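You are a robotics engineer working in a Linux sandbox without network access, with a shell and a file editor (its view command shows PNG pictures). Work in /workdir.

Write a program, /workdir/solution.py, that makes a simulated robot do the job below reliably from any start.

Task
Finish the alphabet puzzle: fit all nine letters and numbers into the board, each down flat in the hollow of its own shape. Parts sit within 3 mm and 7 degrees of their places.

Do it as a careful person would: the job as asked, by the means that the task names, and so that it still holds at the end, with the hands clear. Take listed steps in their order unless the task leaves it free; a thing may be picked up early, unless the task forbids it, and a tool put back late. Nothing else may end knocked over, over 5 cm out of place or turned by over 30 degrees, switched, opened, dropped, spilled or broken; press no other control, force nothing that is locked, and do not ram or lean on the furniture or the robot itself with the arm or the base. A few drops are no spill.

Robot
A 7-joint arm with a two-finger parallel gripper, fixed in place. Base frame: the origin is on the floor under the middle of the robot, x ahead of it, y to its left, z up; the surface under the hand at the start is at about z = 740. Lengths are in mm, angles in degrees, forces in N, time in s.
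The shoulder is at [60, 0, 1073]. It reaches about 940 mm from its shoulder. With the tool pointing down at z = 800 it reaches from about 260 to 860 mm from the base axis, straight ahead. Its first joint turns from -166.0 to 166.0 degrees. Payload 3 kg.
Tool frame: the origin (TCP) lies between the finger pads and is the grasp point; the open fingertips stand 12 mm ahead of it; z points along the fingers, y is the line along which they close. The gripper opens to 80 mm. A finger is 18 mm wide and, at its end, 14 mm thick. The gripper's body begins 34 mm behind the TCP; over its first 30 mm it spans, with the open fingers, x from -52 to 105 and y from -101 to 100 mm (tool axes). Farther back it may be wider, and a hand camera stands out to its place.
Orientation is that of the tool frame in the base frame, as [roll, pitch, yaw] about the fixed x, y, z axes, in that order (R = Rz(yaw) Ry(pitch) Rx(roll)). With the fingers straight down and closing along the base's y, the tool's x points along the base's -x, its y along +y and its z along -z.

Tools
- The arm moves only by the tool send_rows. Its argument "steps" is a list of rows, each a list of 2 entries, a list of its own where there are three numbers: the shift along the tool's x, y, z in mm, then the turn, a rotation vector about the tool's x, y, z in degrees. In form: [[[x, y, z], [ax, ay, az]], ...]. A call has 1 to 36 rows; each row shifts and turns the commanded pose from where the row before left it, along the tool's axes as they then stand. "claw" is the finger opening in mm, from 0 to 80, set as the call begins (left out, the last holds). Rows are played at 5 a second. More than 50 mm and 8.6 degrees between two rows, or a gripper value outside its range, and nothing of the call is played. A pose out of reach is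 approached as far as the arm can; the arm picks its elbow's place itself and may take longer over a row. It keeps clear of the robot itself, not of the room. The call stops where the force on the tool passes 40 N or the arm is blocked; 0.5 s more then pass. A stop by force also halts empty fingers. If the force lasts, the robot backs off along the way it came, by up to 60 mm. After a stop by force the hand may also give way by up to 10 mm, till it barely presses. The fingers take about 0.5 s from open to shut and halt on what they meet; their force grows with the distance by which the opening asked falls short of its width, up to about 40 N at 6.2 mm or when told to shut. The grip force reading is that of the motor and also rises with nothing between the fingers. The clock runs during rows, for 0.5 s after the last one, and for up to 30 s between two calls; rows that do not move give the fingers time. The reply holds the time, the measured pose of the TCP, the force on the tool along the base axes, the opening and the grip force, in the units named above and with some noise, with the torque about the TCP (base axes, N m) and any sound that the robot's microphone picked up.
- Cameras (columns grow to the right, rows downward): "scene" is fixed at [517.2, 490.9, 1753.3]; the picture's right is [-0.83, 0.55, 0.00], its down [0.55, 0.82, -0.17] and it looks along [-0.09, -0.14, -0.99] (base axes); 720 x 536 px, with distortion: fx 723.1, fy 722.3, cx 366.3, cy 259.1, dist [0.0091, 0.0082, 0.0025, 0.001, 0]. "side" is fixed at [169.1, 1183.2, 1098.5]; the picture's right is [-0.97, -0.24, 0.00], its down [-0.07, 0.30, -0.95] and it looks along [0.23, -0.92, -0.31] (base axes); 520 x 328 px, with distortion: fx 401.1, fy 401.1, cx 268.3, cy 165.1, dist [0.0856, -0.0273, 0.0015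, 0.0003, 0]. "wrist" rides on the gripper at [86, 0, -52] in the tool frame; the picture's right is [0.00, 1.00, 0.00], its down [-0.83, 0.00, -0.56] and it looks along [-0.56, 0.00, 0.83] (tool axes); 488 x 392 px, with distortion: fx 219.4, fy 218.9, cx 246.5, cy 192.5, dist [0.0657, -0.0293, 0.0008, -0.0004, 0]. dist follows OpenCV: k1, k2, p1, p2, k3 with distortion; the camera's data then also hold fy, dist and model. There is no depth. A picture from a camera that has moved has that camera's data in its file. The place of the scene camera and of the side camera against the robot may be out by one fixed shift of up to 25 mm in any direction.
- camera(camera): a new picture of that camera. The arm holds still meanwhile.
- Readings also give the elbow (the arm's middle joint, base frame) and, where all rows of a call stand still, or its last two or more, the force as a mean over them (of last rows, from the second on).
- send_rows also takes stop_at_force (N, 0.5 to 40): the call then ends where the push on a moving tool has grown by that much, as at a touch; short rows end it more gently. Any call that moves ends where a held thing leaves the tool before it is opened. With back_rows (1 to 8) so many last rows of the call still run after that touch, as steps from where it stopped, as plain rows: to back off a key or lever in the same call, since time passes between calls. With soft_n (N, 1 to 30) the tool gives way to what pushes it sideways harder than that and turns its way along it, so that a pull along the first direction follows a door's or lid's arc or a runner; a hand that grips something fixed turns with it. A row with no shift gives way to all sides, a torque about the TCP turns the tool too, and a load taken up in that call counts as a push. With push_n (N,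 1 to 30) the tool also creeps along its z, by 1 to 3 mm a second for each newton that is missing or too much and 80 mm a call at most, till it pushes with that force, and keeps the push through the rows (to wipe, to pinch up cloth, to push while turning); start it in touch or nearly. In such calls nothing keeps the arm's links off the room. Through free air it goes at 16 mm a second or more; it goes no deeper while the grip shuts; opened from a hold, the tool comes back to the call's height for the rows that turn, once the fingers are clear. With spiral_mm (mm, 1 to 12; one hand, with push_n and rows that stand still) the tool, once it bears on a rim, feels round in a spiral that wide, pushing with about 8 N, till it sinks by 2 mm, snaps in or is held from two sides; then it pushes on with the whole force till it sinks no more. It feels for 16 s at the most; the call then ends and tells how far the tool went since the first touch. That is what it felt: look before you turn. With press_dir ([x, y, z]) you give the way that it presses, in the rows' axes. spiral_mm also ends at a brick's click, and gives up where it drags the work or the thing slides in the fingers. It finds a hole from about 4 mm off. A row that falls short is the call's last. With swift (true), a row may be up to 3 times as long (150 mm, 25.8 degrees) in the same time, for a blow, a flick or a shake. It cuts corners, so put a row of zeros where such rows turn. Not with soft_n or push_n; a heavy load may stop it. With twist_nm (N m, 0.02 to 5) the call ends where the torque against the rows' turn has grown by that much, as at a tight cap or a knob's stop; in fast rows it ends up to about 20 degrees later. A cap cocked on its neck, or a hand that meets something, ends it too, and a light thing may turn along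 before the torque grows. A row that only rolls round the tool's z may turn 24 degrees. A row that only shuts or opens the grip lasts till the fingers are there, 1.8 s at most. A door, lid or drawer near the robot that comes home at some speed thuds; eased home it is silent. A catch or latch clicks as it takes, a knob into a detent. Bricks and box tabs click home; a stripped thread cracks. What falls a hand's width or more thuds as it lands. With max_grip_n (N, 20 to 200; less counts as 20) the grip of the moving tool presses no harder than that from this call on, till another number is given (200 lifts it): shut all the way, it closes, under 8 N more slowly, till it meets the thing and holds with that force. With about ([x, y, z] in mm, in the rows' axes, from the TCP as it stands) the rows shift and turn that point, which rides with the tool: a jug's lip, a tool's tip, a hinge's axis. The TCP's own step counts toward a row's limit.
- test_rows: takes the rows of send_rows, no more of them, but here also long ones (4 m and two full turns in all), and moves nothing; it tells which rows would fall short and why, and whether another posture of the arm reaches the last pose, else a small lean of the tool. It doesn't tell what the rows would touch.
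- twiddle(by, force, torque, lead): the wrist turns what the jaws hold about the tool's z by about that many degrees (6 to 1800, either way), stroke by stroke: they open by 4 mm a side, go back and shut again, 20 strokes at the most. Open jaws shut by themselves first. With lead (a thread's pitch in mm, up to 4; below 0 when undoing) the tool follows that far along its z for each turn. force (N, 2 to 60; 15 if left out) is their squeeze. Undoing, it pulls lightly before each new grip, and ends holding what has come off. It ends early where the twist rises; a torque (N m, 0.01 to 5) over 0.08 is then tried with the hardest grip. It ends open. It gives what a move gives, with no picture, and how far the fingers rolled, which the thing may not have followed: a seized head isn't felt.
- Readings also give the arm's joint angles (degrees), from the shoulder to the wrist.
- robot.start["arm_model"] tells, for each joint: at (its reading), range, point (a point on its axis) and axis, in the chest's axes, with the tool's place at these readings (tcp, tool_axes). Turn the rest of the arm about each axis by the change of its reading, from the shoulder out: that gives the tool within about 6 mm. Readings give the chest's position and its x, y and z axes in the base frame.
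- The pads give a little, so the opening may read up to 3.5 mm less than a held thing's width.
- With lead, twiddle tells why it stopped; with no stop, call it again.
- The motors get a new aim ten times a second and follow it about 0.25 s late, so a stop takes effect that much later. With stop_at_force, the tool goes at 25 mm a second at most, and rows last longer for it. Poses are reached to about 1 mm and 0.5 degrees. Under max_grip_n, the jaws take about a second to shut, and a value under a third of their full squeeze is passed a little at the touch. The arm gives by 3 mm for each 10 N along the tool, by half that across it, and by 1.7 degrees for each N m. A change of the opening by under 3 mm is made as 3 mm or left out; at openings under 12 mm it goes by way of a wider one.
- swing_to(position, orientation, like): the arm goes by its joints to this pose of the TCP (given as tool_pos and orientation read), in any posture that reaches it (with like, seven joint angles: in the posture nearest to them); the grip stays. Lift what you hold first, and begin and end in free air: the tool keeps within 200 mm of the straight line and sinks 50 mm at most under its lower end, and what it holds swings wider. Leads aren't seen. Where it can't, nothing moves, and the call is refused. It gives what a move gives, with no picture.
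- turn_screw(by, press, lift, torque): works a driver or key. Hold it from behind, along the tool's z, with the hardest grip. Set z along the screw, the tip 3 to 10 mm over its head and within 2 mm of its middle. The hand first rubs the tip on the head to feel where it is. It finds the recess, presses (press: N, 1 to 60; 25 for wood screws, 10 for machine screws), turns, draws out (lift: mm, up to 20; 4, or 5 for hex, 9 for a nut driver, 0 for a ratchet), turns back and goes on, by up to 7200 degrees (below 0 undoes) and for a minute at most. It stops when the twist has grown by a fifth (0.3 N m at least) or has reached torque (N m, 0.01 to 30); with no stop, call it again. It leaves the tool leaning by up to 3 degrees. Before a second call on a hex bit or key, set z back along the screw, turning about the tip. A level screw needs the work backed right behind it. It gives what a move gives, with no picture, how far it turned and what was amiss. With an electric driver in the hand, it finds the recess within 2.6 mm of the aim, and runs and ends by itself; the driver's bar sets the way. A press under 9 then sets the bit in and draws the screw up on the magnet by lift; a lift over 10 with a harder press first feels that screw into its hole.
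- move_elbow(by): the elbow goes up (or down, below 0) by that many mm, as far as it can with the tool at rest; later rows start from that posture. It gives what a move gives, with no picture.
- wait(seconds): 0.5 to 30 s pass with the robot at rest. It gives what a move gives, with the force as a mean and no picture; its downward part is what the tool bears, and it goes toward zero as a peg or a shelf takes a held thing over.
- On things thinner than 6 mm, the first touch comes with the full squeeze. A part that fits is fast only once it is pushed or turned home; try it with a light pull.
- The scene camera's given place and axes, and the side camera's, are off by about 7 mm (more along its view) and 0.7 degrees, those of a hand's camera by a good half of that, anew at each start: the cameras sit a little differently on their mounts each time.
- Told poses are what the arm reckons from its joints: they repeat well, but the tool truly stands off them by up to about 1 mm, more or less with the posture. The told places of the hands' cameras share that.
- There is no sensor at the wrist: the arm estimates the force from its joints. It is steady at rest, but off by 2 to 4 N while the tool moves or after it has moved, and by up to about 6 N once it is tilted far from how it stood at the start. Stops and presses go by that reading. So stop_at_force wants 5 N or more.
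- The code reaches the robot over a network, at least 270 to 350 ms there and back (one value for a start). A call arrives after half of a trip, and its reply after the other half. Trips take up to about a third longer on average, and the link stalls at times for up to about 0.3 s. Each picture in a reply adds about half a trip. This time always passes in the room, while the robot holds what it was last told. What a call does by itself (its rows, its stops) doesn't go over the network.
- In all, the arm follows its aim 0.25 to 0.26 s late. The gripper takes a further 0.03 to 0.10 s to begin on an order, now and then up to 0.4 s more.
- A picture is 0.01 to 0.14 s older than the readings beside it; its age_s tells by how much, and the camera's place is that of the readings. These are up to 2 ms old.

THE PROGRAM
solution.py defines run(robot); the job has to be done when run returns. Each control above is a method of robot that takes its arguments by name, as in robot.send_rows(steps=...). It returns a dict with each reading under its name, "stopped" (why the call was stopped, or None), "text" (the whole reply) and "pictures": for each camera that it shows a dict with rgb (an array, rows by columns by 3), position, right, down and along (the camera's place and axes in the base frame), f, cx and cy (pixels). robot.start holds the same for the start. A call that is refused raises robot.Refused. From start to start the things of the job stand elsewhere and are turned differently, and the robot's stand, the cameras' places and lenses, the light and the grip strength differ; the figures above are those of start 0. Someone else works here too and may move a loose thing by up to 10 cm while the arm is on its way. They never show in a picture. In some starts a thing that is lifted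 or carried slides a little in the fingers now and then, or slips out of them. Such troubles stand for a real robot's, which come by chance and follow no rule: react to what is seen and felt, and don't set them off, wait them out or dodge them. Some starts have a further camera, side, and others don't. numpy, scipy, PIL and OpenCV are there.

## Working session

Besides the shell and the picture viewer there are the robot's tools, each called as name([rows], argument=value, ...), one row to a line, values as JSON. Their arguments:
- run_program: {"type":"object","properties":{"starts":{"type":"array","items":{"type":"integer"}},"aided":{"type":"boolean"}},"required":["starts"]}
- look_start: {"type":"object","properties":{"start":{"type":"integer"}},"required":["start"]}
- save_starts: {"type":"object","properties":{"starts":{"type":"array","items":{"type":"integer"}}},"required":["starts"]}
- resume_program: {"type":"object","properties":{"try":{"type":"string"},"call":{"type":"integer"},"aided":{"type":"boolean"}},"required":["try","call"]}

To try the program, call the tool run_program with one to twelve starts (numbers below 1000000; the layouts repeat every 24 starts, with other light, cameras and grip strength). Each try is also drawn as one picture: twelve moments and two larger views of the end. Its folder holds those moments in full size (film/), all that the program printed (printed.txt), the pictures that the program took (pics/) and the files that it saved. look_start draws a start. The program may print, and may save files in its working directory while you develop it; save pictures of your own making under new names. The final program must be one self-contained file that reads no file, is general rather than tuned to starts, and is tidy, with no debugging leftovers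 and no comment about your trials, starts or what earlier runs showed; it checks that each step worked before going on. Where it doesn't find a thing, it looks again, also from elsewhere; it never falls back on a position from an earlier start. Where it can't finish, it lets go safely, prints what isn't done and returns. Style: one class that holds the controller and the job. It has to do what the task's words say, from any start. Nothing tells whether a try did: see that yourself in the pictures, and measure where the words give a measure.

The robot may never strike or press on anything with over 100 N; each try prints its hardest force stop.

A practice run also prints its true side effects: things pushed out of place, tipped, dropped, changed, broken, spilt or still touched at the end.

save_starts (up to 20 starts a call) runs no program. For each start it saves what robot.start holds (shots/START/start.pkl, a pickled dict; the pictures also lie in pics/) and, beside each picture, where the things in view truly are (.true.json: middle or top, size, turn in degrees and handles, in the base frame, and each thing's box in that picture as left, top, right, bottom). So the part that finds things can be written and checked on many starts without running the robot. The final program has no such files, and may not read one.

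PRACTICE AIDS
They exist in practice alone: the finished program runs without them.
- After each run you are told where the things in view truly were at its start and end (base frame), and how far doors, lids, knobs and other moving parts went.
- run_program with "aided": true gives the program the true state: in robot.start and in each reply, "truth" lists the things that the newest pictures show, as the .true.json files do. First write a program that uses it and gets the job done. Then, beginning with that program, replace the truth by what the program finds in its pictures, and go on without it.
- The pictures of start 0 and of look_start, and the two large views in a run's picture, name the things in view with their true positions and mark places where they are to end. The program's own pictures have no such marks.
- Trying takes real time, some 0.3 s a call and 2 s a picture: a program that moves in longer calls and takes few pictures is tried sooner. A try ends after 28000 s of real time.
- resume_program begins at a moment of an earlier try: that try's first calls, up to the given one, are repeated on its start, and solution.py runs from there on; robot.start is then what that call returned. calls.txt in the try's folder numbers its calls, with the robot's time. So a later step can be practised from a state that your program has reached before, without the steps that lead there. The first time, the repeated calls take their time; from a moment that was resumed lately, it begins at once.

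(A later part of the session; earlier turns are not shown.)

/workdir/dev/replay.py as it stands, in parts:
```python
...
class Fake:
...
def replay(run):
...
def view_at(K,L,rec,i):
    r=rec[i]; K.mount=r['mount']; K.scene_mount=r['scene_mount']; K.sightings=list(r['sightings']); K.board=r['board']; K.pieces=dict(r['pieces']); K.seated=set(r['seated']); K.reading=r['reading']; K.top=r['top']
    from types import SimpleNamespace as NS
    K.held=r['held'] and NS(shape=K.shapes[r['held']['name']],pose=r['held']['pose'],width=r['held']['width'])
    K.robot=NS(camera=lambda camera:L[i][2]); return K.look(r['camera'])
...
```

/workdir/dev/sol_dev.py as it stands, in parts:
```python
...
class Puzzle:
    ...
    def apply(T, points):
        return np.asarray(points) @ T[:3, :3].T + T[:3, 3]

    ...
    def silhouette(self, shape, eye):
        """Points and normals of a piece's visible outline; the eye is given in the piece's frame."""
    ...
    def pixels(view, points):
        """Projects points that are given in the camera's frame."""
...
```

View /workdir/runs/008_start10/film.png

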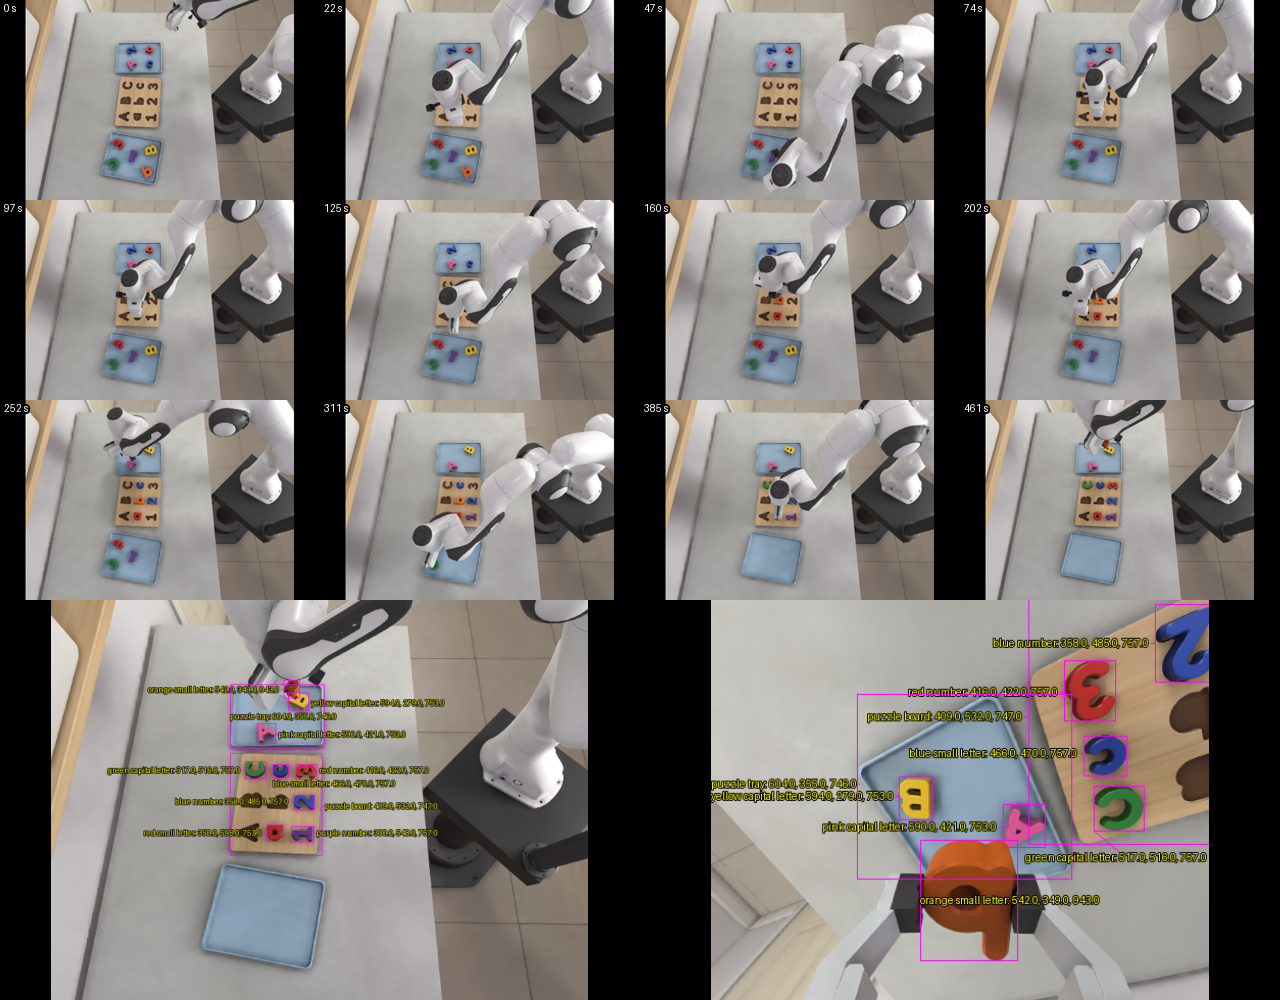

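```bash
cd /workdir/dev; cat v2.py; grep -n "\[pic\|hold change\|piece \|in hand" ../runs/008_start10/printed.txt | sed -n 8,60p | cut -c1-120
```

```text
from replay import *
import sol_dev as S
from numpy.linalg import inv
run=sys.argv[1]; L,rec=replay(run); K=S.Puzzle(Fake(L)); T=[]
for a in sys.argv[2:]:
    i=int(a.split(':')[0]); v=view_at(K,L,rec,i); fs=[f for f in rec[i]['fits'] if f['what']!='board' and (':' not in a or f['what']==a.split(':')[1])]
    f=max(fs,key=lambda f:f['support']); sh=K.shapes[f['what']]
    g=K.fit_piece(sh,[v],f['pose'],[5,5,5,5,10,3],(3,2,2))
    c=K.pixels(v,K.apply(inv(v.pose)@g.pose,[0,0,9]))
    im=overlay(K,v,[(K.piece_edges(sh,v,g.pose,2),g.pose)],3,(int(c[0])-80,int(c[1])-80,160,160))
    cv2.putText(im,f"{i} {rec[i]['caller']} {f['support']:.2f} {g.support:.2f}",(5,20),0,.6,(0,0,0),2); T.append(im)
while len(T)%4: T.append(T[0]*0)
cv2.imwrite('/tmp/a.png',np.vstack([np.hstack(T[k:k+4]) for k in range(0,len(T),4)]))
15:    [pic 17]
18:    [pic 19]
22:    [pic 22]
23:    in hand [ 0.18 -0.59  0.    0.06 -0.18 -0.15] 0.99 free [ 0.05  0.08  0.07  0.11 -0.23  0.01] 0.99
24:    [pic 25]
25:    hold change [-0.07 -0.26 -0.3  -0.47  0.31 -0.25] 0.62 gap 0.53 38.0
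27:    [pic 28]
28:    hold change [-0.04  0.88  1.02 -1.52  1.56 -0.31] 0.62 gap 2.63 38.0
37:    [pic 35]
38:    hold change [ 0.2   0.93  0.63  0.89 -1.37 -1.16] 0.55 gap 1.59 38.0
44:    [pic 39]
45:    hold change [ 0.7   0.37  0.11  1.03 -3.46 -0.39] 0.46 gap 1.66 38.0
53:    [pic 45]
54:    hold change [-0.58  2.08 -1.4   1.93  5.96  3.26] 0.51 gap 5.12 38.0
60:  piece a 1 t 98.6 [21.3, 46.3, 39.6, 104.7, -41.5, 47.6, -137.8]
61:    [pic 51]
64:    [pic 53]
68:    [pic 56]
69:    in hand [ 0.1   1.04 -0.02 -0.16 -0.05 -0.36] 0.98 free [ 0.05 -0.34  0.23 -0.55 -0.32 -0.42] 0.98
70:    [pic 59]
71:    hold change [ 0.09  0.3  -0.25  1.01  0.56  0.7 ] 1.00 gap 0.96 38.0
73:    [pic 62]
74:    hold change [ 0.16 -0.31  0.24  1.03 -0.09 -0.06] 0.93 gap 0.91 38.0
83:    [pic 70]
84:    hold change [ 0.36 -1.16  0.61  0.35  0.87  2.68] 0.93 gap 2.46 38.0
85:    [pic 73]
87:  piece c 1 t 142.2 [55.4, 42.2, 9.3, 100.1, -10.2, 38.7, 27.2]
88:    [pic 75]
91:    [pic 77]
95:    [pic 80]
96:    in hand [-0.94 -0.1  -0.08 -0.01 -0.21  0.14] 0.89 free [-1.    0.08 -0.6   0.24  0.78 -0.03] 0.94
97:    [pic 83]
98:    hold change [ 0.71 -0.37  0.49 -0.4  -0.25  0.92] 0.87 gap 1.26 40.0
100:    [pic 86]
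101:    hold change [ 0.2   0.18 -0.06  0.63 -0.05 -1.26] 0.84 gap 0.69 40.0
106:    [pic 88]
107:    hold change [ 2.02 -0.14  0.7   0.7   0.61 -1.5 ] 0.95 gap 2.93 40.0
108:    [pic 91]
110:  piece B 1 t 173.1 [26.0, 38.9, 23.0, 110.1, -24.1, 35.4, -58.3]
111:    [pic 93]
114:    [pic 95]
118:    [pic 98]
119:    in hand [ 0.9   0.31 -0.01  0.1  -0.03 -0.09] 0.58 free [ 0.27 -0.15 -0.29  0.23 -0.83  0.47] 0.58
120:    [pic 101]
121:    hold change [-0.42 -0.43 -0.01 -1.2   1.39 -0.32] 0.63 gap 1.16 40.0
123:    [pic 104]
124:    hold change [-0.22  0.12 -0.51  0.92  0.78 -0.14] 0.61 gap 1.11 40.0
129:    [pic 107]
130:    hold change [-0.39  0.69  0.14 -0.04  0.69 -0.87] 0.39 gap 1.30 40.0
132:    [pic 109]
133:    hold change [-0.53  1.16 -1.92 -2.04  1.36 -0.34] 0.96 gap 3.49 40.0
135:  piece 2 1 t 215.3 [-5.3, 38.5, 32.5, 116.4, -39.4, 34.5, -140.6]
136:    [pic 115]
```

```bash
cd /workdir/dev; python v2.py 008_start10 22 25 28 35 98 101 104 107
```

```text
(no output)
```

View /tmp/a.png

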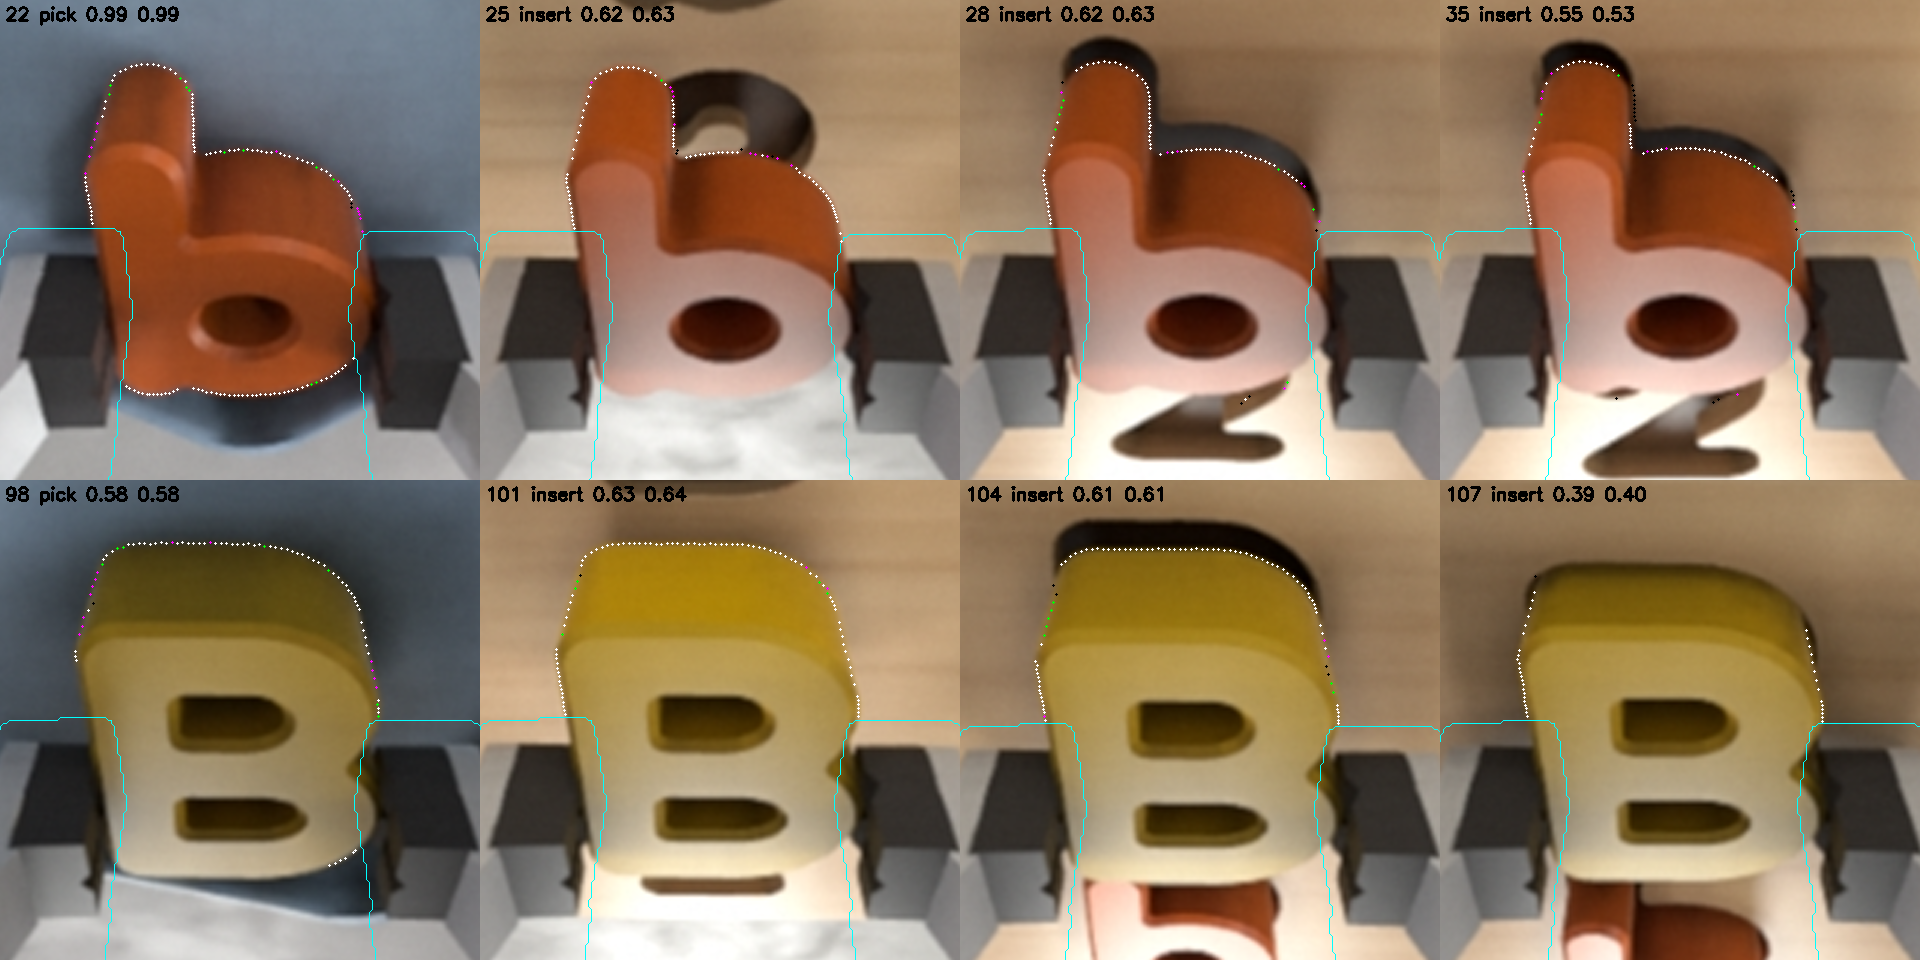

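```bash
cd /workdir/dev; python - <<'E'
from replay import *
import sol_dev as S
L,rec=replay('008_start10'); K=S.Puzzle(Fake(L))
print(L[28][2]['truth'][:3])
for i,x in ((25,250),(28,240),(98,240),(101,240),(107,240)):
    v=view_at(K,L,rec,i)
    f=[f for f in rec[i]['fits'] if f['what']!='board'][0]; sh=K.shapes[f['what']]
    pts,n=K.silhouette(sh,K.apply(np.linalg.inv(f['start']),v.pose[:3,3])); uv=K.pixels(v,K.apply(np.linalg.inv(v.pose)@f['start'],pts))
    u=uv[uv[:,1].argmax()].round().astype(int); print(i,u)
    for d in range(-8,6,1): print('   ',d,v.rgb[u[1]+d,u[0]],v.hsv[u[1]+d,u[0]])
E
for r in 008_start0 008_start5 008_start7; do echo $r; grep "hold change\|INSERT\|^[a-zA-Z0-9]:\|  piece" ../runs/$r/printed.txt | cut -c1-100; done
```

```text
[{'name': 'puzzle board', 'centre': [408.0, 534.0, 747.0], 'size': [270.0, 220.0, 14.0], 'yaw': -48.0, 'tilt': 0, 'foot_top_z': [740.0, 754.0]}, {'name': 'pink capital letter', 'centre': [601.0, 418.0, 753.0], 'size': [48.0, 54.0, 18.0], 'yaw': -79.0, 'tilt': 0, 'foot_top_z': [744.0, 762.0]}, {'name': 'yellow capital letter', 'centre': [184.0, 660.0, 753.0], 'size': [41.0, 54.0, 18.0], 'yaw': -35.0, 'tilt': 0, 'foot_top_z': [744.0, 762.0]}]
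25 [251 315]
    -8 [223. 190. 178.] [15.69  0.2   0.88]
    -7 [226. 192. 180.] [15.62  0.2   0.88]
    -6 [227. 193. 181.] [15.7   0.2   0.89]
    -5 [230. 196. 185.] [15.32  0.2   0.9 ]
    -4 [231. 198. 186.] [15.82  0.19  0.91]
    -3 [231. 199. 187.] [15.98  0.19  0.91]
    -2 [230. 202. 193.] [15.44  0.16  0.9 ]
    -1 [227. 207. 200.] [16.81  0.12  0.89]
    0 [223. 213. 207.] [21.58  0.07  0.87]
    1 [220. 216. 212.] [29.48  0.04  0.86]
    2 [219. 217. 213.] [38.48  0.03  0.86]
    3 [214. 213. 209.] [45.16  0.02  0.84]
    4 [211. 210. 205.] [49.19  0.03  0.83]
    5 [208. 208. 203.] [54.45  0.02  0.82]
28 [251 315]
    -8 [240. 200. 187.] [14.58  0.22  0.94]
    -7 [243. 203. 190.] [14.58  0.22  0.95]
    -6 [245. 205. 192.] [14.75  0.22  0.96]
    -5 [246. 206. 193.] [14.83  0.22  0.96]
    -4 [246. 207. 194.] [15.35  0.21  0.97]
    -3 [248. 211. 197.] [15.97  0.2   0.97]
    -2 [247. 211. 199.] [15.83  0.19  0.95]
    -1 [223. 195. 184.] [17.18  0.18  0.86]
    0 [176. 156. 146.] [19.48  0.17  0.7 ]
    1 [149. 133. 125.] [20.96  0.16  0.6 ]
    2 [142. 129. 121.] [23.27  0.15  0.56]
    3 [136. 124. 115.] [24.58  0.16  0.53]
    4 [127. 113. 104.] [23.3   0.18  0.5 ]
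    5 [115.  99.  90.] [22.36  0.22  0.45]
98 [253 313]
    -8 [190. 173. 144.] [38.57  0.24  0.74]
    -7 [193. 176. 146.] [38.33  0.24  0.76]
    -6 [194. 177. 147.] [38.44  0.24  0.76]
    -5 [194. 177. 146.] [38.83  0.24  0.76]
    -4 [195. 179. 148.] [39.16  0.24  0.77]
    -3 [198. 182. 153.] [38.75  0.23  0.77]
    -2 [197. 182. 156.] [38.4   0.21  0.76]
    -1 [173. 161. 141.] [38.35  0.19  0.64]
    0 [100.  95.  85.] [41.04  0.15  0.4 ]
    1 [46. 48. 47.] [109.48   0.03   0.22]
    2 [48. 54. 58.] [203.68   0.16   0.23]
    3 [55. 62. 68.] [207.86   0.19   0.27]
    4 [65. 73. 81.] [210.18   0.2    0.32]
    5 [77. 85. 95.] [210.92   0.18   0.38]
101 [258 312]
    -8 [230. 215. 181.] [41.12  0.21  0.9 ]
    -7 [235. 218. 182.] [40.89  0.22  0.92]
    -6 [241. 223. 185.] [40.99  0.23  0.94]
    -5 [244. 226. 186.] [41.47  0.24  0.96]
    -4 [246. 228. 188.] [41.5   0.24  0.97]
    -3 [248. 230. 190.] [41.4   0.23  0.97]
    -2 [250. 232. 193.] [41.08  0.23  0.98]
    -1 [248. 230. 193.] [40.2   0.23  0.95]
    0 [215. 195. 160.] [37.49  0.26  0.82]
    1 [147. 121.  89.] [33.28  0.38  0.6 ]
    2 [113.  82.  50.] [30.51  0.52  0.47]
    3 [116.  82.  51.] [28.95  0.56  0.45]
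    4 [114.  80.  49.] [28.57  0.55  0.45]
    5 [117.  87.  60.] [28.65  0.45  0.49]
107 [258 312]
    -8 [220. 204. 171.] [40.72  0.22  0.86]
    -7 [223. 206. 170.] [41.1   0.24  0.88]
    -6 [227. 211. 172.] [42.05  0.24  0.89]
    -5 [230. 213. 173.] [42.33  0.25  0.9 ]
    -4 [233. 216. 175.] [42.15  0.25  0.91]
    -3 [235. 218. 179.] [41.8   0.24  0.92]
    -2 [237. 220. 181.] [41.2   0.24  0.93]
    -1 [237. 217. 182.] [38.78  0.24  0.91]
    0 [218. 196. 162.] [36.57  0.26  0.83]
    1 [171. 146. 113.] [33.84  0.33  0.69]
    2 [152. 122.  90.] [31.3   0.39  0.61]
    3 [155. 123.  92.] [30.05  0.41  0.6 ]
    4 [154. 122.  91.] [29.91  0.41  0.6 ]
    5 [152. 121.  89.] [30.12  0.42  0.6 ]
008_start0
  piece b 1 t 34.4 [15.1, 32.5, 27.3, 123.1, -28.8, 30.5, -80.2]
    hold change [-0.01  0.19  0.09  0.46  0.3   0.07] 0.89 gap 0.42 38.0
    hold change [ 0.09  0.58  0.36  0.72  0.22 -0.11] 0.81 gap 0.98 38.0
    INSERT 0 [ 0.19  0.14 -0.15 -0.09 -0.05 -0.15] [0.6, 0.5, 3.8]
    hold change [-0.15 -0.28 -0.34 -0.28  0.11  0.42] 0.71 gap 0.69 38.0
  piece a 1 t 65.2 [6.6, 42.5, 41.6, 115.5, -45.0, 39.6, -150.1]
    hold change [ 0.1   0.08 -0.07  0.54  0.34  0.63] 1.00 gap 0.55 37.8
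    hold change [ 0.07 -0.55  0.42  0.37  0.15 -0.1 ] 0.99 gap 0.88 37.8
    INSERT 0 [-0.29  0.63 -0.3  -0.16 -0.1   0.23] [-2.4, -1.1, 4.6]
    hold change [ 0.15 -0.32  0.19  0.19 -0.02  0.95] 0.91 gap 0.74 37.8
  piece c 1 t 98.7 [46.8, 34.4, 9.5, 115.0, -10.5, 31.2, 15.6]
    hold change [ 0.15 -0.27 -0.08 -0.05 -0.13  4.82] 0.89 gap 1.87 39.8
    hold change [ 0.26  0.08  0.11 -0.2  -0.42 -0.7 ] 0.85 gap 0.52 39.8
    INSERT 0 [0.42 0.65 0.05 0.18 0.15 0.  ] [-0.3, 0.8, 1.3]
    hold change [ 0.72 -0.16  0.29  0.05 -0.03 -0.69] 0.98 gap 1.04 39.8
  piece B 1 t 133.9 [15.5, 36.8, 24.0, 114.3, -24.7, 33.9, -68.3]
    hold change [-0.02  0.11 -0.08 -0.34 -0.07  0.26] 0.99 gap 0.37 40.0
    hold change [ 0.02 -0.57  0.27 -0.58  0.21  0.27] 0.98 gap 0.90 40.0
    INSERT 0 [-0.35  0.75  0.2  -0.03 -0.09 -0.01] [-0.1, 0.2, 0.2]
    hold change [-0.14  1.62 -0.61 -0.63 -0.02  0.41] 0.88 gap 2.11 40.0
  piece 2 1 t 173.8 [39.1, 41.2, 9.9, 101.6, -10.9, 38.4, 7.3]
    hold change [ 0.22  0.14 -0.18  0.13 -0.37 -0.02] 0.85 gap 0.44 35.3
    hold change [-0.12 -0.06 -0.    0.21 -0.14  0.24] 0.89 gap 0.32 35.3
    INSERT 0 [ 0.23 -0.22  0.09 -0.16 -0.   -0.03] [-1.2, 0.0, 1.5]
    hold change [-0.14 -0.06  0.02  0.34 -0.25  0.36] 0.93 gap 0.46 35.3
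  piece A 1 t 213.3 [42.2, 26.4, 5.7, 129.2, -6.2, 24.9, 32.9]
    hold change [ 0.17  0.45 -0.23  0.06 -0.37 -0.05] 1.00 gap 0.64 44.1
    hold change [-0.02 -0.16  0.08  0.07  0.19  0.26] 0.99 gap 0.35 44.1
    INSERT 0 [-0.18  0.2  -0.58 -0.18  0.05  0.01] [-2.7, -1.0, 6.5]
    hold change [ 0.02 -0.04  0.09  0.13  0.44  0.29] 0.92 gap 0.40 44.1
  piece 1 1 t 241.6 [49.1, 41.2, 7.0, 101.5, -7.7, 37.7, 36.8]
    hold change [-0.56 -0.13  0.2   0.05  1.26  0.37] 0.91 gap 0.92 51.7
    hold change [ 0.22 -0.09 -0.06  0.24 -0.84  0.5 ] 0.84 gap 0.64 51.7
    INSERT 0 [ 0.18 -0.2  -0.36  0.02  0.15 -0.1 ] [-1.6, -0.9, 3.1]
    hold change [-0.13 -0.44  0.29  0.35 -1.21  0.61] 0.93 gap 1.07 51.7
  piece 3 1 t 271.1 [55.5, 25.9, 2.0, 130.5, -2.3, 23.7, 65.9]
    hold change [ 0.24 -0.4   0.21 -0.16  0.23  0.29] 1.00 gap 0.69 36.6
    hold change [ 0.21 -0.56  0.28  0.19  0.06 -0.27] 0.98 gap 0.83 36.6
    INSERT 0 [ 0.02  0.55 -0.13 -0.31 -0.27  0.06] [-0.5, 0.2, 0.2]
    hold change [ 0.07 -0.12  0.19  0.23 -0.79 -0.57] 0.95 gap 0.62 36.6
  piece C 1 t 299.0 [23.2, 25.2, 14.0, 132.7, -15.4, 23.3, -12.3]
    hold change [ 0.05  0.16 -0.13 -0.13 -0.03 -0.15] 0.99 gap 0.31 51.5
    hold change [-0.2  -0.    0.03 -0.26  0.05 -0.12] 0.92 gap 0.29 51.5
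    INSERT 0 [-0.28  0.63 -0.48  0.1   0.28 -0.11] [-1.2, -0.5, 3.7]
    hold change [-0.11 -0.03  0.01 -0.06 -0.3  -0.1 ] 0.95 gap 0.28 51.5
008_start5
  piece b 1 t 36.5 [24.9, 43.9, 28.9, 102.0, -30.4, 41.9, -81.0]
    hold change [ 0.02 -0.15 -0.17  0.16 -0.06 -0.15] 0.83 gap 0.33 37.8
    hold change [ 0.07  0.21  0.09  0.24  0.06 -0.19] 0.81 gap 0.37 37.8
    INSERT 0 [ 0.21 -0.18 -0.12 -0.16 -0.32  0.18] [-0.5, -0.3, 3.6]
    hold change [-0.04 -0.56 -0.48 -0.68  0.95  0.97] 0.61 gap 1.09 37.8
  piece a 1 t 72.0 [14.1, 53.7, 40.0, 93.7, -43.3, 49.1, -158.1]
    hold change [ 0.02 -0.83 -3.81  1.12  0.64  0.7 ] 1.00 gap 4.50 37.4
    hold change [-0.16 -0.35  0.33 -0.26  0.03 -0.06] 0.94 gap 0.57 37.4
    INSERT 0 [ 0.07  0.14 -0.17  0.04 -0.23 -0.1 ] [-0.2, -2.6, 4.7]
    hold change [-0.11 -0.56  0.32  0.23 -0.14 -0.  ] 0.90 gap 0.79 37.4
  piece c 1 t 104.8 [46.8, 46.2, 9.8, 91.8, -10.9, 44.1, 12.0]
    hold change [-0.03 -0.14  0.01  0.43  0.27 -0.28] 0.82 gap 0.39 39.9
    hold change [ 0.08  0.01 -0.01  0.54  0.24 -1.1 ] 0.86 gap 0.65 39.9
    INSERT 0 [ 0.12  0.45  0.02  0.01 -0.1   0.03] [-0.5, -0.8, 2.7]
    hold change [-0.42  0.02 -0.22  0.16 -0.88 -0.76] 0.94 gap 1.01 39.9
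  piece B 1 t 137.2 [20.2, 49.7, 24.2, 90.5, -26.1, 45.2, -75.8]
    hold change [-0.04  0.22 -0.18 -0.07 -0.04  0.61] 1.00 gap 0.51 40.2
    hold change [-0.05 -0.53  0.23 -0.41  0.03  0.39] 0.98 gap 0.79 40.2
    INSERT 0 [-0.03 -0.    0.68 -0.18  0.08 -0.31] [0.6, -1.3, 4.0]
    hold change [-0.17  0.16 -0.05 -0.48 -0.21  0.21] 0.90 gap 0.54 40.2
  piece 2 1 t 171.6 [40.6, 55.9, 10.3, 74.4, -10.6, 50.1, 3.3]
    hold change [ 0.16 -0.   -0.03 -0.1  -0.21 -0.16] 0.84 gap 0.25 35.3
    hold change [-0.23 -0.2   0.17  0.03  0.18  0.15] 0.88 gap 0.43 35.3
    INSERT 0 [-0.13  0.48 -0.15  0.21  0.15  0.13] [-0.9, 0.0, 0.0]
    hold change [-0.24 -0.27  0.24 -0.25  0.03  0.21] 0.99 gap 0.51 35.3
  piece A 1 t 204.1 [41.8, 36.8, 6.0, 109.7, -5.9, 33.5, 29.1]
    hold change [ 0.04  0.28 -0.1   0.1   0.1   0.13] 0.98 gap 0.39 44.1
    hold change [-0.12 -0.28  0.16  0.09  0.45  0.34] 0.99 gap 0.57 44.1
    INSERT 0 [ 0.24  0.03 -0.02  0.1   0.22  0.12] [-0.1, -1.4, 1.6]
    hold change [-0.15 -0.21  0.16  0.02  0.22  0.08] 0.99 gap 0.37 44.1
  piece 1 1 t 233.5 [49.4, 54.9, 7.0, 75.8, -7.1, 49.3, 31.2]
    hold change [-0.31 -0.26 -0.21  1.18 -0.44 -4.39] 0.98 gap 3.09 51.4
    hold change [-0.1  -0.15  0.2   0.16 -0.76  0.2 ] 0.96 gap 0.57 51.4
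    INSERT 0 [ 0.52 -0.1  -0.34  0.01  0.41  0.18] [0.8, -1.9, 4.2]
    hold change [-0.47 -0.56  0.53  0.02 -1.39  0.11] 0.95 gap 1.40 51.4
  piece 3 1 t 262.7 [52.8, 35.7, 2.7, 111.4, -1.3, 34.1, 55.3]
    hold change [ 0.28 -0.5   0.24 -0.32  0.11  0.62] 0.99 gap 0.93 36.8
    hold change [ 0.15 -0.47  0.19 -0.    0.08 -0.  ] 0.99 gap 0.54 36.8
    INSERT 0 [-0.02  0.48 -0.7  -0.06 -0.08  0.27] [0.0, -1.2, 3.1]
    hold change [ 0.15 -0.48  0.33  0.29 -0.2  -0.15] 0.97 gap 0.78 36.8
  piece C 1 t 297.6 [22.1, 35.0, 16.0, 117.8, -13.8, 21.7, -18.3]
    hold change [ 0.07 -0.09 -0.23 -0.75  0.58  1.88] 0.94 gap 1.22 51.8
    hold change [ 0.06 -0.07 -0.02  0.3   0.17  0.26] 0.90 gap 0.32 51.8
    INSERT 0 [ 0.36  0.38  3.92 -0.14 -0.27 -0.14] [-0.8, -1.4, -0.6]
    hold change [ 0.04 -0.08 -0.    0.41  0.31  0.28] 0.89 gap 0.39 51.8
    INSERT 1 [ 0.1   0.31 -0.39 -0.   -0.    0.26] [0.2, -2.6, 4.3]
    hold change [-0.04 -0.23 -0.02  0.32  0.41  0.89] 0.95 gap 0.70 51.8
008_start7
  piece b 1 t 36.2 [16.7, 41.8, 25.4, 105.7, -27.5, 38.3, -82.3]
    hold change [-0.01 -0.37 -0.36 -0.11  0.06 -0.08] 0.97 gap 0.54 37.9
    hold change [ 0.05 -0.05 -0.18 -0.23  0.09 -0.09] 0.88 gap 0.30 37.9
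    INSERT 0 [-0.06  0.17  4.43  0.05 -0.1   0.02] [-0.7, -1.6, 1.0]
    hold change [ 0.08 -0.02 -0.17  0.03  0.19 -0.07] 0.89 gap 0.28 37.9
    INSERT 1 [-0.27 -0.05  4.03  0.05 -0.1   0.02] [-0.1, -0.3, 0.0]
    hold change [ 0.05  0.08 -0.08  0.2   0.2  -0.1 ] 0.80 gap 0.22 37.9
    INSERT 2 [ 0.15 -0.26 -0.19 -0.15  0.3   0.02] [-1.3, -0.9, 1.4]
    hold change [-0.09 -0.64 -0.54 -0.45  0.28  0.41] 0.82 gap 1.05 37.9
  piece a 1 t 79.6 [10.1, 51.9, 39.5, 96.5, -41.7, 47.4, -155.6]
    hold change [ 0.13  0.01 -0.06  0.32  0.44  0.77] 0.99 gap 0.61 37.9
    hold change [-0.03 -0.24  0.19  0.34  0.05  0.34] 0.97 gap 0.53 37.9
    INSERT 0 [-0.08  0.32 -0.22  0.04 -0.14  0.2 ] [-1.9, -1.2, 5.0]
    hold change [ 0.15 -0.24  0.13  0.09  0.34  1.02] 0.93 gap 0.74 37.9
  piece c 1 t 113.8 [44.0, 44.6, 8.8, 95.5, -9.4, 40.4, 12.8]
    hold change [ 0.04 -0.12  0.09  0.15  0.37  0.42] 0.88 gap 0.39 39.9
    hold change [-0.42 -0.01 -0.28  0.83  0.94 -0.71] 0.89 gap 1.01 39.9
    INSERT 0 [-0.42  0.64 -0.18  0.13  0.07  0.23] [-1.6, -1.9, 5.1]
    hold change [ 1.98 -0.23  0.91  0.17  0.84 -1.37] 0.95 gap 2.91 39.9
  piece B 1 t 150.9 [16.6, 47.5, 23.3, 94.6, -24.5, 43.4, -74.0]
    hold change [-0.06  0.25 -0.21  0.07  0.27  0.59] 1.00 gap 0.57 40.0
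    hold change [-0.04 -0.41  0.17 -0.3   0.37  0.53] 0.99 gap 0.75 40.0
    INSERT 0 [-0.65  0.37  0.1   0.04  0.2   0.12] [-0.1, -0.7, 4.5]
    hold change [-0.2   1.58 -0.83  0.11  0.24  0.19] 0.89 gap 1.90 40.0
  piece 2 1 t 183.9 [37.1, 53.7, 9.5, 78.5, -9.2, 48.3, 4.0]
    hold change [ 0.31 -0.94 -1.47 -3.9  -0.31 -0.32] 0.97 gap 3.49 37.6
    hold change [ 0.13 -0.29  0.16 -0.83 -0.25 -0.13] 0.96 gap 0.70 37.6
    INSERT 0 [ 0.22  0.07 -0.06 -0.04  0.13 -0.15] [-0.7, 0.2, 1.5]
    hold change [ 0.26  0.74  0.1   1.27 -0.64  0.42] 0.95 gap 1.10 37.6
  piece A 1 t 222.9 [41.7, 30.5, 1.3, 130.5, -9.5, 0.4, 8.2]
    hold change [ 0.    0.36 -0.16  0.17 -0.17 -0.21] 0.99 gap 0.54 43.9
    hold change [ 0.14 -0.23  0.12  0.22 -0.67 -0.51] 0.99 gap 0.65 43.9
    INSERT 0 [0.51 0.42 0.57 0.06 0.02 0.34] [-0.5, -0.8, 3.9]
    hold change [-0.07 -0.21 -0.27 -0.69 -0.54  0.81] 0.95 gap 0.87 43.9
  piece 1 1 t 265.1 [42.7, 54.6, 11.7, 76.9, -11.9, 49.7, -11.1]
    hold change [-0.42 -0.14  0.14  0.04  1.47  0.35] 0.99 gap 0.82 51.8
    hold change [-0.15 -0.14  0.12  0.17  0.06  0.34] 0.99 gap 0.41 51.8
    INSERT 0 [ 0.13  0.04 -0.08 -0.07 -0.07 -0.22] [0.6, -1.7, 5.3]
    hold change [-0.57 -0.63  0.5  -0.03 -0.29  0.31] 0.99 gap 1.13 51.8
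  piece 3 1 t 297.8 [55.5, 34.6, -2.6, 114.0, 2.2, 31.4, 61.3]
    hold change [ 0.2  -0.32  0.23 -0.47  0.11  0.98] 0.99 gap 0.93 36.8
    hold change [ 0.35 -0.77  0.57 -0.4  -0.58  0.58] 0.98 gap 1.24 36.8
    INSERT 0 [-0.12  0.12  0.04 -0.23 -0.26  0.07] [0.7, -0.7, 2.0]
    hold change [-0.08 -0.02  0.02  0.18 -0.11 -0.41] 0.94 gap 0.32 36.8
  piece C 1 t 335.3 [27.0, 33.7, 9.0, 116.0, -8.7, 31.1, -16.5]
    hold change [-0.34  0.16 -0.29  0.36  0.3  -0.15] 0.96 gap 0.66 51.1
    hold change [-0.01 -0.09 -0.01  0.17  0.05 -0.11] 0.90 gap 0.20 51.1
    INSERT 0 [ 0.53  0.3   4.69 -0.2  -0.    0.04] [-0.4, -0.5, 0.4]
    hold change [ 0.02 -0.08 -0.09 -0.06 -0.17 -0.09] 0.91 gap 0.17 51.1
    INSERT 1 [ 0.15  0.29 -0.12  0.11  0.26  0.06] [-0.9, 0.6, -0.1]
    hold change [ 0.3  -0.32  0.14 -0.41 -0.41  0.1 ] 0.98 gap 0.61 51.1
```

```bash
cd /workdir; sed -n 20,45p runs/008_start7/calls.txt | cut -c1-200; sed -n 14,60p runs/008_start7/printed.txt | cut -c1-140
```

```text
20 47.0 s send_rows
21 48.9 s send_rows
22 49.3 s camera
23 51.6 s send_rows
24 55.7 s send_rows
25 56.1 s camera
26 58.0 s send_rows
27 60.4 s send_rows
28 60.8 s camera
29 63.9 s send_rows
30 65.6 s send_rows
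31 66.1 s camera
32 69.0 s send_rows
33 70.8 s send_rows
34 71.2 s camera
35 75.0 s send_rows
36 75.4 s camera
37 77.6 s send_rows
38 79.6 s send_rows
39 80.0 s camera
40 84.7 s send_rows
41 85.1 s camera
42 87.4 s send_rows
43 87.8 s camera
44 90.5 s send_rows
45 92.5 s send_rows
  piece b 1 t 36.2 [16.7, 41.8, 25.4, 105.7, -27.5, 38.3, -82.3]
    [pic 17]
    locate False ['0.89'] [274.63 630.43 743.76  -0.    -0.   -94.86]
    plan True (0, array([103., 179.]), np.float64(49.6), np.float64(-0.6), np.float64(39.0), array([-0., -8.]), array([585., 586.]))
    [pic 19]
    two views [ 0.03 -0.08  0.1   0.    0.   -0.11] 0.84
    at grasp [ 0.67  0.55 -0.24  0.1  -0.    0.03]
    closed 37.9 38.99416576940813 34.8
    [pic 22]
    in hand [ 0.55 -0.59  0.06 -0.16 -0.18  0.13] 0.94 free [ 0.02  0.52  0.45  0.54 -0.02 -0.26] 0.93
    [pic 25]
    hold change [-0.01 -0.37 -0.36 -0.11  0.06 -0.08] 0.97 gap 0.54 37.9
    board change [ 0.39  0.1   0.21 -0.01  0.05  0.01] 0.87
    [pic 28]
    hold change [ 0.05 -0.05 -0.18 -0.23  0.09 -0.09] 0.88 gap 0.30 37.9
    board at hover [ 0.09 -0.07 -0.09 -0.02  0.01  0.01] 0.87
    settle [-0.2   0.31  0.23  0.05 -0.1   0.02]
    stopped: stopped in row 10: the force on the tool changed by as much as was asked; the commanded pose now lies on the row's line, as far
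    INSERT 0 [-0.06  0.17  4.43  0.05 -0.1   0.02] [-0.7, -1.6, 1.0]
    [pic 31]
    hold change [ 0.08 -0.02 -0.17  0.03  0.19 -0.07] 0.89 gap 0.28 37.9
    board at hover [ 0.14 -0.04 -0.08 -0.02  0.01  0.01] 0.88
    settle [-0.34  0.16  0.13  0.05 -0.1   0.02]
    stopped: stopped in row 9: the force on the tool changed by as much as was asked; the commanded pose now lies on the row's line, as far 
    INSERT 1 [-0.27 -0.05  4.03  0.05 -0.1   0.02] [-0.1, -0.3, 0.0]
    [pic 34]
    hold change [ 0.05  0.08 -0.08  0.2   0.2  -0.1 ] 0.80 gap 0.22 37.9
    board at hover [ 0.11 -0.17 -0.   -0.01  0.01 -0.03] 0.89
    settle [-0.06 -0.33 -0.39 -0.15  0.3   0.02]
    stopped: stopped in row 13: the force on the tool changed by as much as was asked; the commanded pose now lies on the row's line, as far
    INSERT 2 [ 0.15 -0.26 -0.19 -0.15  0.3   0.02] [-1.3, -0.9, 1.4]
    [pic 36]
    hold change [-0.09 -0.64 -0.54 -0.45  0.28  0.41] 0.82 gap 1.05 37.9
    [pic 39]
    seated? b [-0.2   0.39 -0.69 -2.76 -0.54  0.38] 0.84 gap 2.48
  piece a 1 t 79.6 [10.1, 51.9, 39.5, 96.5, -41.7, 47.4, -155.6]
    [pic 41]
    locate False ['0.99'] [746.4  254.53 743.43   0.     0.    20.56]
    plan True (0, array([90., -8.]), np.float64(27.6), np.float64(-1.3), np.float64(39.0), array([ 0.02, -0.  ]), array([652., 600.]))
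    [pic 43]
    two views [-0.07  0.05  0.21 -0.   -0.   -0.19] 0.94
    at grasp [ 0.41 -0.35 -0.36 -0.   -0.    0.17]
    closed 37.9 38.95784500574473 35.2
    [pic 46]
    in hand [-0.1   0.73 -0.02 -0.06 -0.05 -0.61] 0.97 free [ 0.01  0.1  -0.08  0.07 -0.19 -0.17] 0.95
    [pic 49]
    hold change [ 0.13  0.01 -0.06  0.32  0.44  0.77] 0.99 gap 0.61 37.9
```

```bash
cd /workdir; cat > solution.py <<'E'
import numpy as np
from scipy.spatial.transform import Rotation as R
np.set_printoptions(precision=2,suppress=True)
def run(robot):
    r=robot.start
    def T(r):
        M=np.eye(4); M[:3,:3]=R.from_euler('xyz',r['orientation'],degrees=True).as_matrix(); M[:3,3]=r['tool_pos']; return M
    T0=T(r); Z=[[0,0,0],[0,0,0]]
    def rel(r):
        D=np.linalg.inv(T0)@T(r); return np.r_[D[:3,3],R.from_matrix(D[:3,:3]).as_rotvec(degrees=True)]
    def goto(r,p,n,**k):
        d=(np.array(p,float)-rel(r))/n
        return robot.send_rows(steps=[[d[:3].tolist(),d[3:].tolist()]]*n+[Z],**k)
    for off,push,sp in (((1.8,0,0),8,3),((0,-1.8,0),8,3),((-1.5,1.5,0),5,3),((0,2.8,1.0),10,4),((1.5,0,2.5),8,3),((0,0,0),8,3)):
        r=robot.send_rows(steps=[[[0,0,-3],[0,0,0]]]*3+[Z])
        r=goto(r,[off[0],off[1],-9,0,0,off[2]],2)
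        r=goto(r,[off[0],off[1],2,0,0,off[2]],11,stop_at_force=6)
        print(off,'touch',rel(r),r['clock'])
        r=robot.send_rows(steps=[Z]*5,push_n=push,spiral_mm=sp)
        print('   ->',rel(r),r['clock'],r['contact_force'],r['grip_width'],'|',r['stopped']); print('      ',r['text'][:330].replace('\n',' / '))
        robot.camera(camera='wrist')
E
```

```text
(no output)
```

resume_program(try="runs/008_start7", call=35, aided=true)

```text
start 7: the program ran to its end; ended at 180 s after 30 calls; force stops 0; side effects: piece small b is still touched; puzzle board is still touched; picture: runs/009_start7/film.png
truly, at the start (base frame, mm): puzzle board middle [540.0, 472.0, 747.0], turned -46.0 degrees; pink capital letter middle [755.0, 394.0, 753.0], turned -80.0 degrees; yellow capital letter middle [341.0, 565.0, 753.0], turned -25.0 degrees; green capital letter middle [388.0, 742.0, 753.0], turned 95.0 degrees; red small letter middle [747.0, 254.0, 753.0], turned 20.0 degrees; orange small letter middle [275.0, 631.0, 753.0], turned -95.0 degrees; blue small letter middle [682.0, 319.0, 753.0], turned -155.0 degrees; purple number middle [365.0, 655.0, 753.0], turned 30.0 degrees; blue number middle [821.0, 329.0, 753.0], turned -20.0 degrees; red number middle [453.0, 678.0, 753.0], turned -65.0 degrees
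truly, at the end (base frame, mm): puzzle board middle [543.0, 470.0, 747.0], turned -47.0 degrees; pink capital letter middle [755.0, 394.0, 753.0], turned -80.0 degrees; yellow capital letter middle [341.0, 565.0, 753.0], turned -25.0 degrees; green capital letter middle [388.0, 742.0, 753.0], turned 95.0 degrees; red small letter middle [747.0, 254.0, 753.0], turned 20.0 degrees; orange small letter middle [543.0, 470.0, 758.0], turned -47.0 degrees; blue small letter middle [682.0, 319.0, 753.0], turned -155.0 degrees; purple number middle [365.0, 655.0, 753.0], turned 30.0 degrees; blue number middle [821.0, 329.0, 753.0], turned -20.0 degrees; red number middle [453.0, 678.0, 753.0], turned -65.0 degrees; puzzle tray middle [364.0, 654.0, 746.0], turned -45.0 degrees; puzzle tray middle [757.0, 330.0, 746.0], turned -45.0 degrees
0.7, 44.3] / contact_force: [2.4, 0.3, 5.8] / mean force: [-0.66, -0.56, 7.25] / ft_torque: [-0.01, 0.0, 0.05] / grip_width: 37.9 / grasp_force: 34.8 / joint angles: [11.8, 55.4, 37.1, 94.2, -43.3, 46.5, -156.0] / elbow: [341.0, 109.0, 1197.9] / joints allow a turn about the tool
(-1.5, 1.5, 0) touch [-1.04  1.2  -2.21  0.1  -0.1   0.2 ] 110.8
   -> [-0.41  6.7   3.52 -0.9  -0.   -0.4 ] 118.7 [-0.7, -0.2, 1.3] 37.9 | stopped in row 5: it sank and bears again, or is held from two sides; the commanded pose is now the measured one
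       clock: 118.7 / tool_pos: [539.0, 463.0, 766.2] / orientation: [179.8, 0.1, 44.1] / contact_force: [-0.7, -0.2, 1.3] / mean force: [-0.54, -0.66, 4.15] / ft_torque: [-0.04, -0.1, 0.05] / grip_width: 37.9 / grasp_force: 35.0 / joint angles: [11.8, 54.8, 36.8, 95.1, -43.7, 45.5, -155.1] / elbow: [340.0, 108.9, 1201.0] / joints allow a turn about the t
(0, 2.8, 1.0) touch [ 0.06  2.66 -1.93  0.4  -0.18  1.  ] 125.3
   -> [-0.93  5.65  3.73 -0.7   0.11  1.  ] 130.0 [-0.3, -0.6, 2.1] 37.9 | stopped in row 5: it sank and bears again, or is held from two sides; the commanded pose is now the measured one
       clock: 130.0 / tool_pos: [537.9, 463.4, 766.0] / orientation: [-180.0, 0.0, 42.7] / contact_force: [-0.3, -0.6, 2.1] / mean force: [-1.01, -1.72, 7.49] / ft_torque: [-0.15, -0.03, 0.11] / grip_width: 37.9 / grasp_force: 35.0 / joint angles: [11.8, 54.6, 36.6, 95.5, -43.4, 45.0, -153.9] / elbow: [339.9, 109.0, 1201.8] / joints allow a turn about the
(1.5, 0, 2.5) touch [ 1.91  0.   -2.    0.1   0.33  2.4 ] 136.8
   -> [ 6.32  1.19 -1.13  0.19  0.45  3.39] 154.3 [-3.2, 0.4, 6.9] 37.9 | None
       clock: 154.3 / tool_pos: [540.1, 471.6, 770.9] / orientation: [-179.1, -0.3, 40.3] / contact_force: [-3.2, 0.4, 6.9] / mean force: [-0.72, -0.67, 7.62] / ft_torque: [-0.07, -0.23, 0.03] / grip_width: 37.9 / grasp_force: 35.3 / joint angles: [12.4, 55.0, 36.8, 94.0, -42.1, 45.3, -152.5] / elbow: [339.0, 112.0, 1199.9] / joints allow a turn about the
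(0, 0, 0) touch [-0.41  0.7  -1.21 -0.1   0.2  -0.2 ] 161.4
   -> [ 0.52  4.13  3.55 -0.7   0.    0.8 ] 178.9 [-6.0, 5.7, 6.8] 37.9 | None
       clock: 178.9 / tool_pos: [537.9, 465.5, 766.2] / orientation: [180.0, 0.1, 42.9] / contact_force: [-6.0, 5.7, 6.8] / mean force: [0.0, -0.09, 7.89] / ft_torque: [-0.09, -0.06, 0.23] / grip_width: 37.9 / grasp_force: 35.2 / joint angles: [12.3, 54.7, 36.4, 95.0, -43.0, 45.2, -154.2] / elbow: [338.9, 111.0, 1201.0] / joints allow a turn about the too
```

```bash
cd /workdir; grep -v "^       clock" runs/009_start7/printed.txt | cut -c1-220; ls runs/009_start7/pics
```

```text
(1.8, 0, 0) touch [ 1.91  0.24 -6.01  0.   -0.    0.  ] 80.5
   -> [-0.76  0.65 -0.61  0.1   0.2  -0.2 ] 85.5 [-0.8, -0.1, 0.6] 37.9 | stopped in row 5: it sank and bears again, or is held from two sides; the commanded pose is now the measured one
(0, -1.8, 0) touch [-0.25 -1.26 -5.48  0.1   0.2  -0.2 ] 91.5
   -> [ 1.14  6.38  3.52 -0.7  -0.6  -0.6 ] 104.2 [2.4, 0.3, 5.8] 37.9 | None
(-1.5, 1.5, 0) touch [-1.04  1.2  -2.21  0.1  -0.1   0.2 ] 110.8
   -> [-0.41  6.7   3.52 -0.9  -0.   -0.4 ] 118.7 [-0.7, -0.2, 1.3] 37.9 | stopped in row 5: it sank and bears again, or is held from two sides; the commanded pose is now the measured one
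(0, 2.8, 1.0) touch [ 0.06  2.66 -1.93  0.4  -0.18  1.  ] 125.3
   -> [-0.93  5.65  3.73 -0.7   0.11  1.  ] 130.0 [-0.3, -0.6, 2.1] 37.9 | stopped in row 5: it sank and bears again, or is held from two sides; the commanded pose is now the measured one
(1.5, 0, 2.5) touch [ 1.91  0.   -2.    0.1   0.33  2.4 ] 136.8
   -> [ 6.32  1.19 -1.13  0.19  0.45  3.39] 154.3 [-3.2, 0.4, 6.9] 37.9 | None
(0, 0, 0) touch [-0.41  0.7  -1.21 -0.1   0.2  -0.2 ] 161.4
   -> [ 0.52  4.13  3.55 -0.7   0.    0.8 ] 178.9 [-6.0, 5.7, 6.8] 37.9 | None
054_wrist.json
054_wrist.png
061_wrist.json
061_wrist.png
068_wrist.json
068_wrist.png
074_wrist.json
074_wrist.png
081_wrist.json
081_wrist.png
087_wrist.json
087_wrist.png
```

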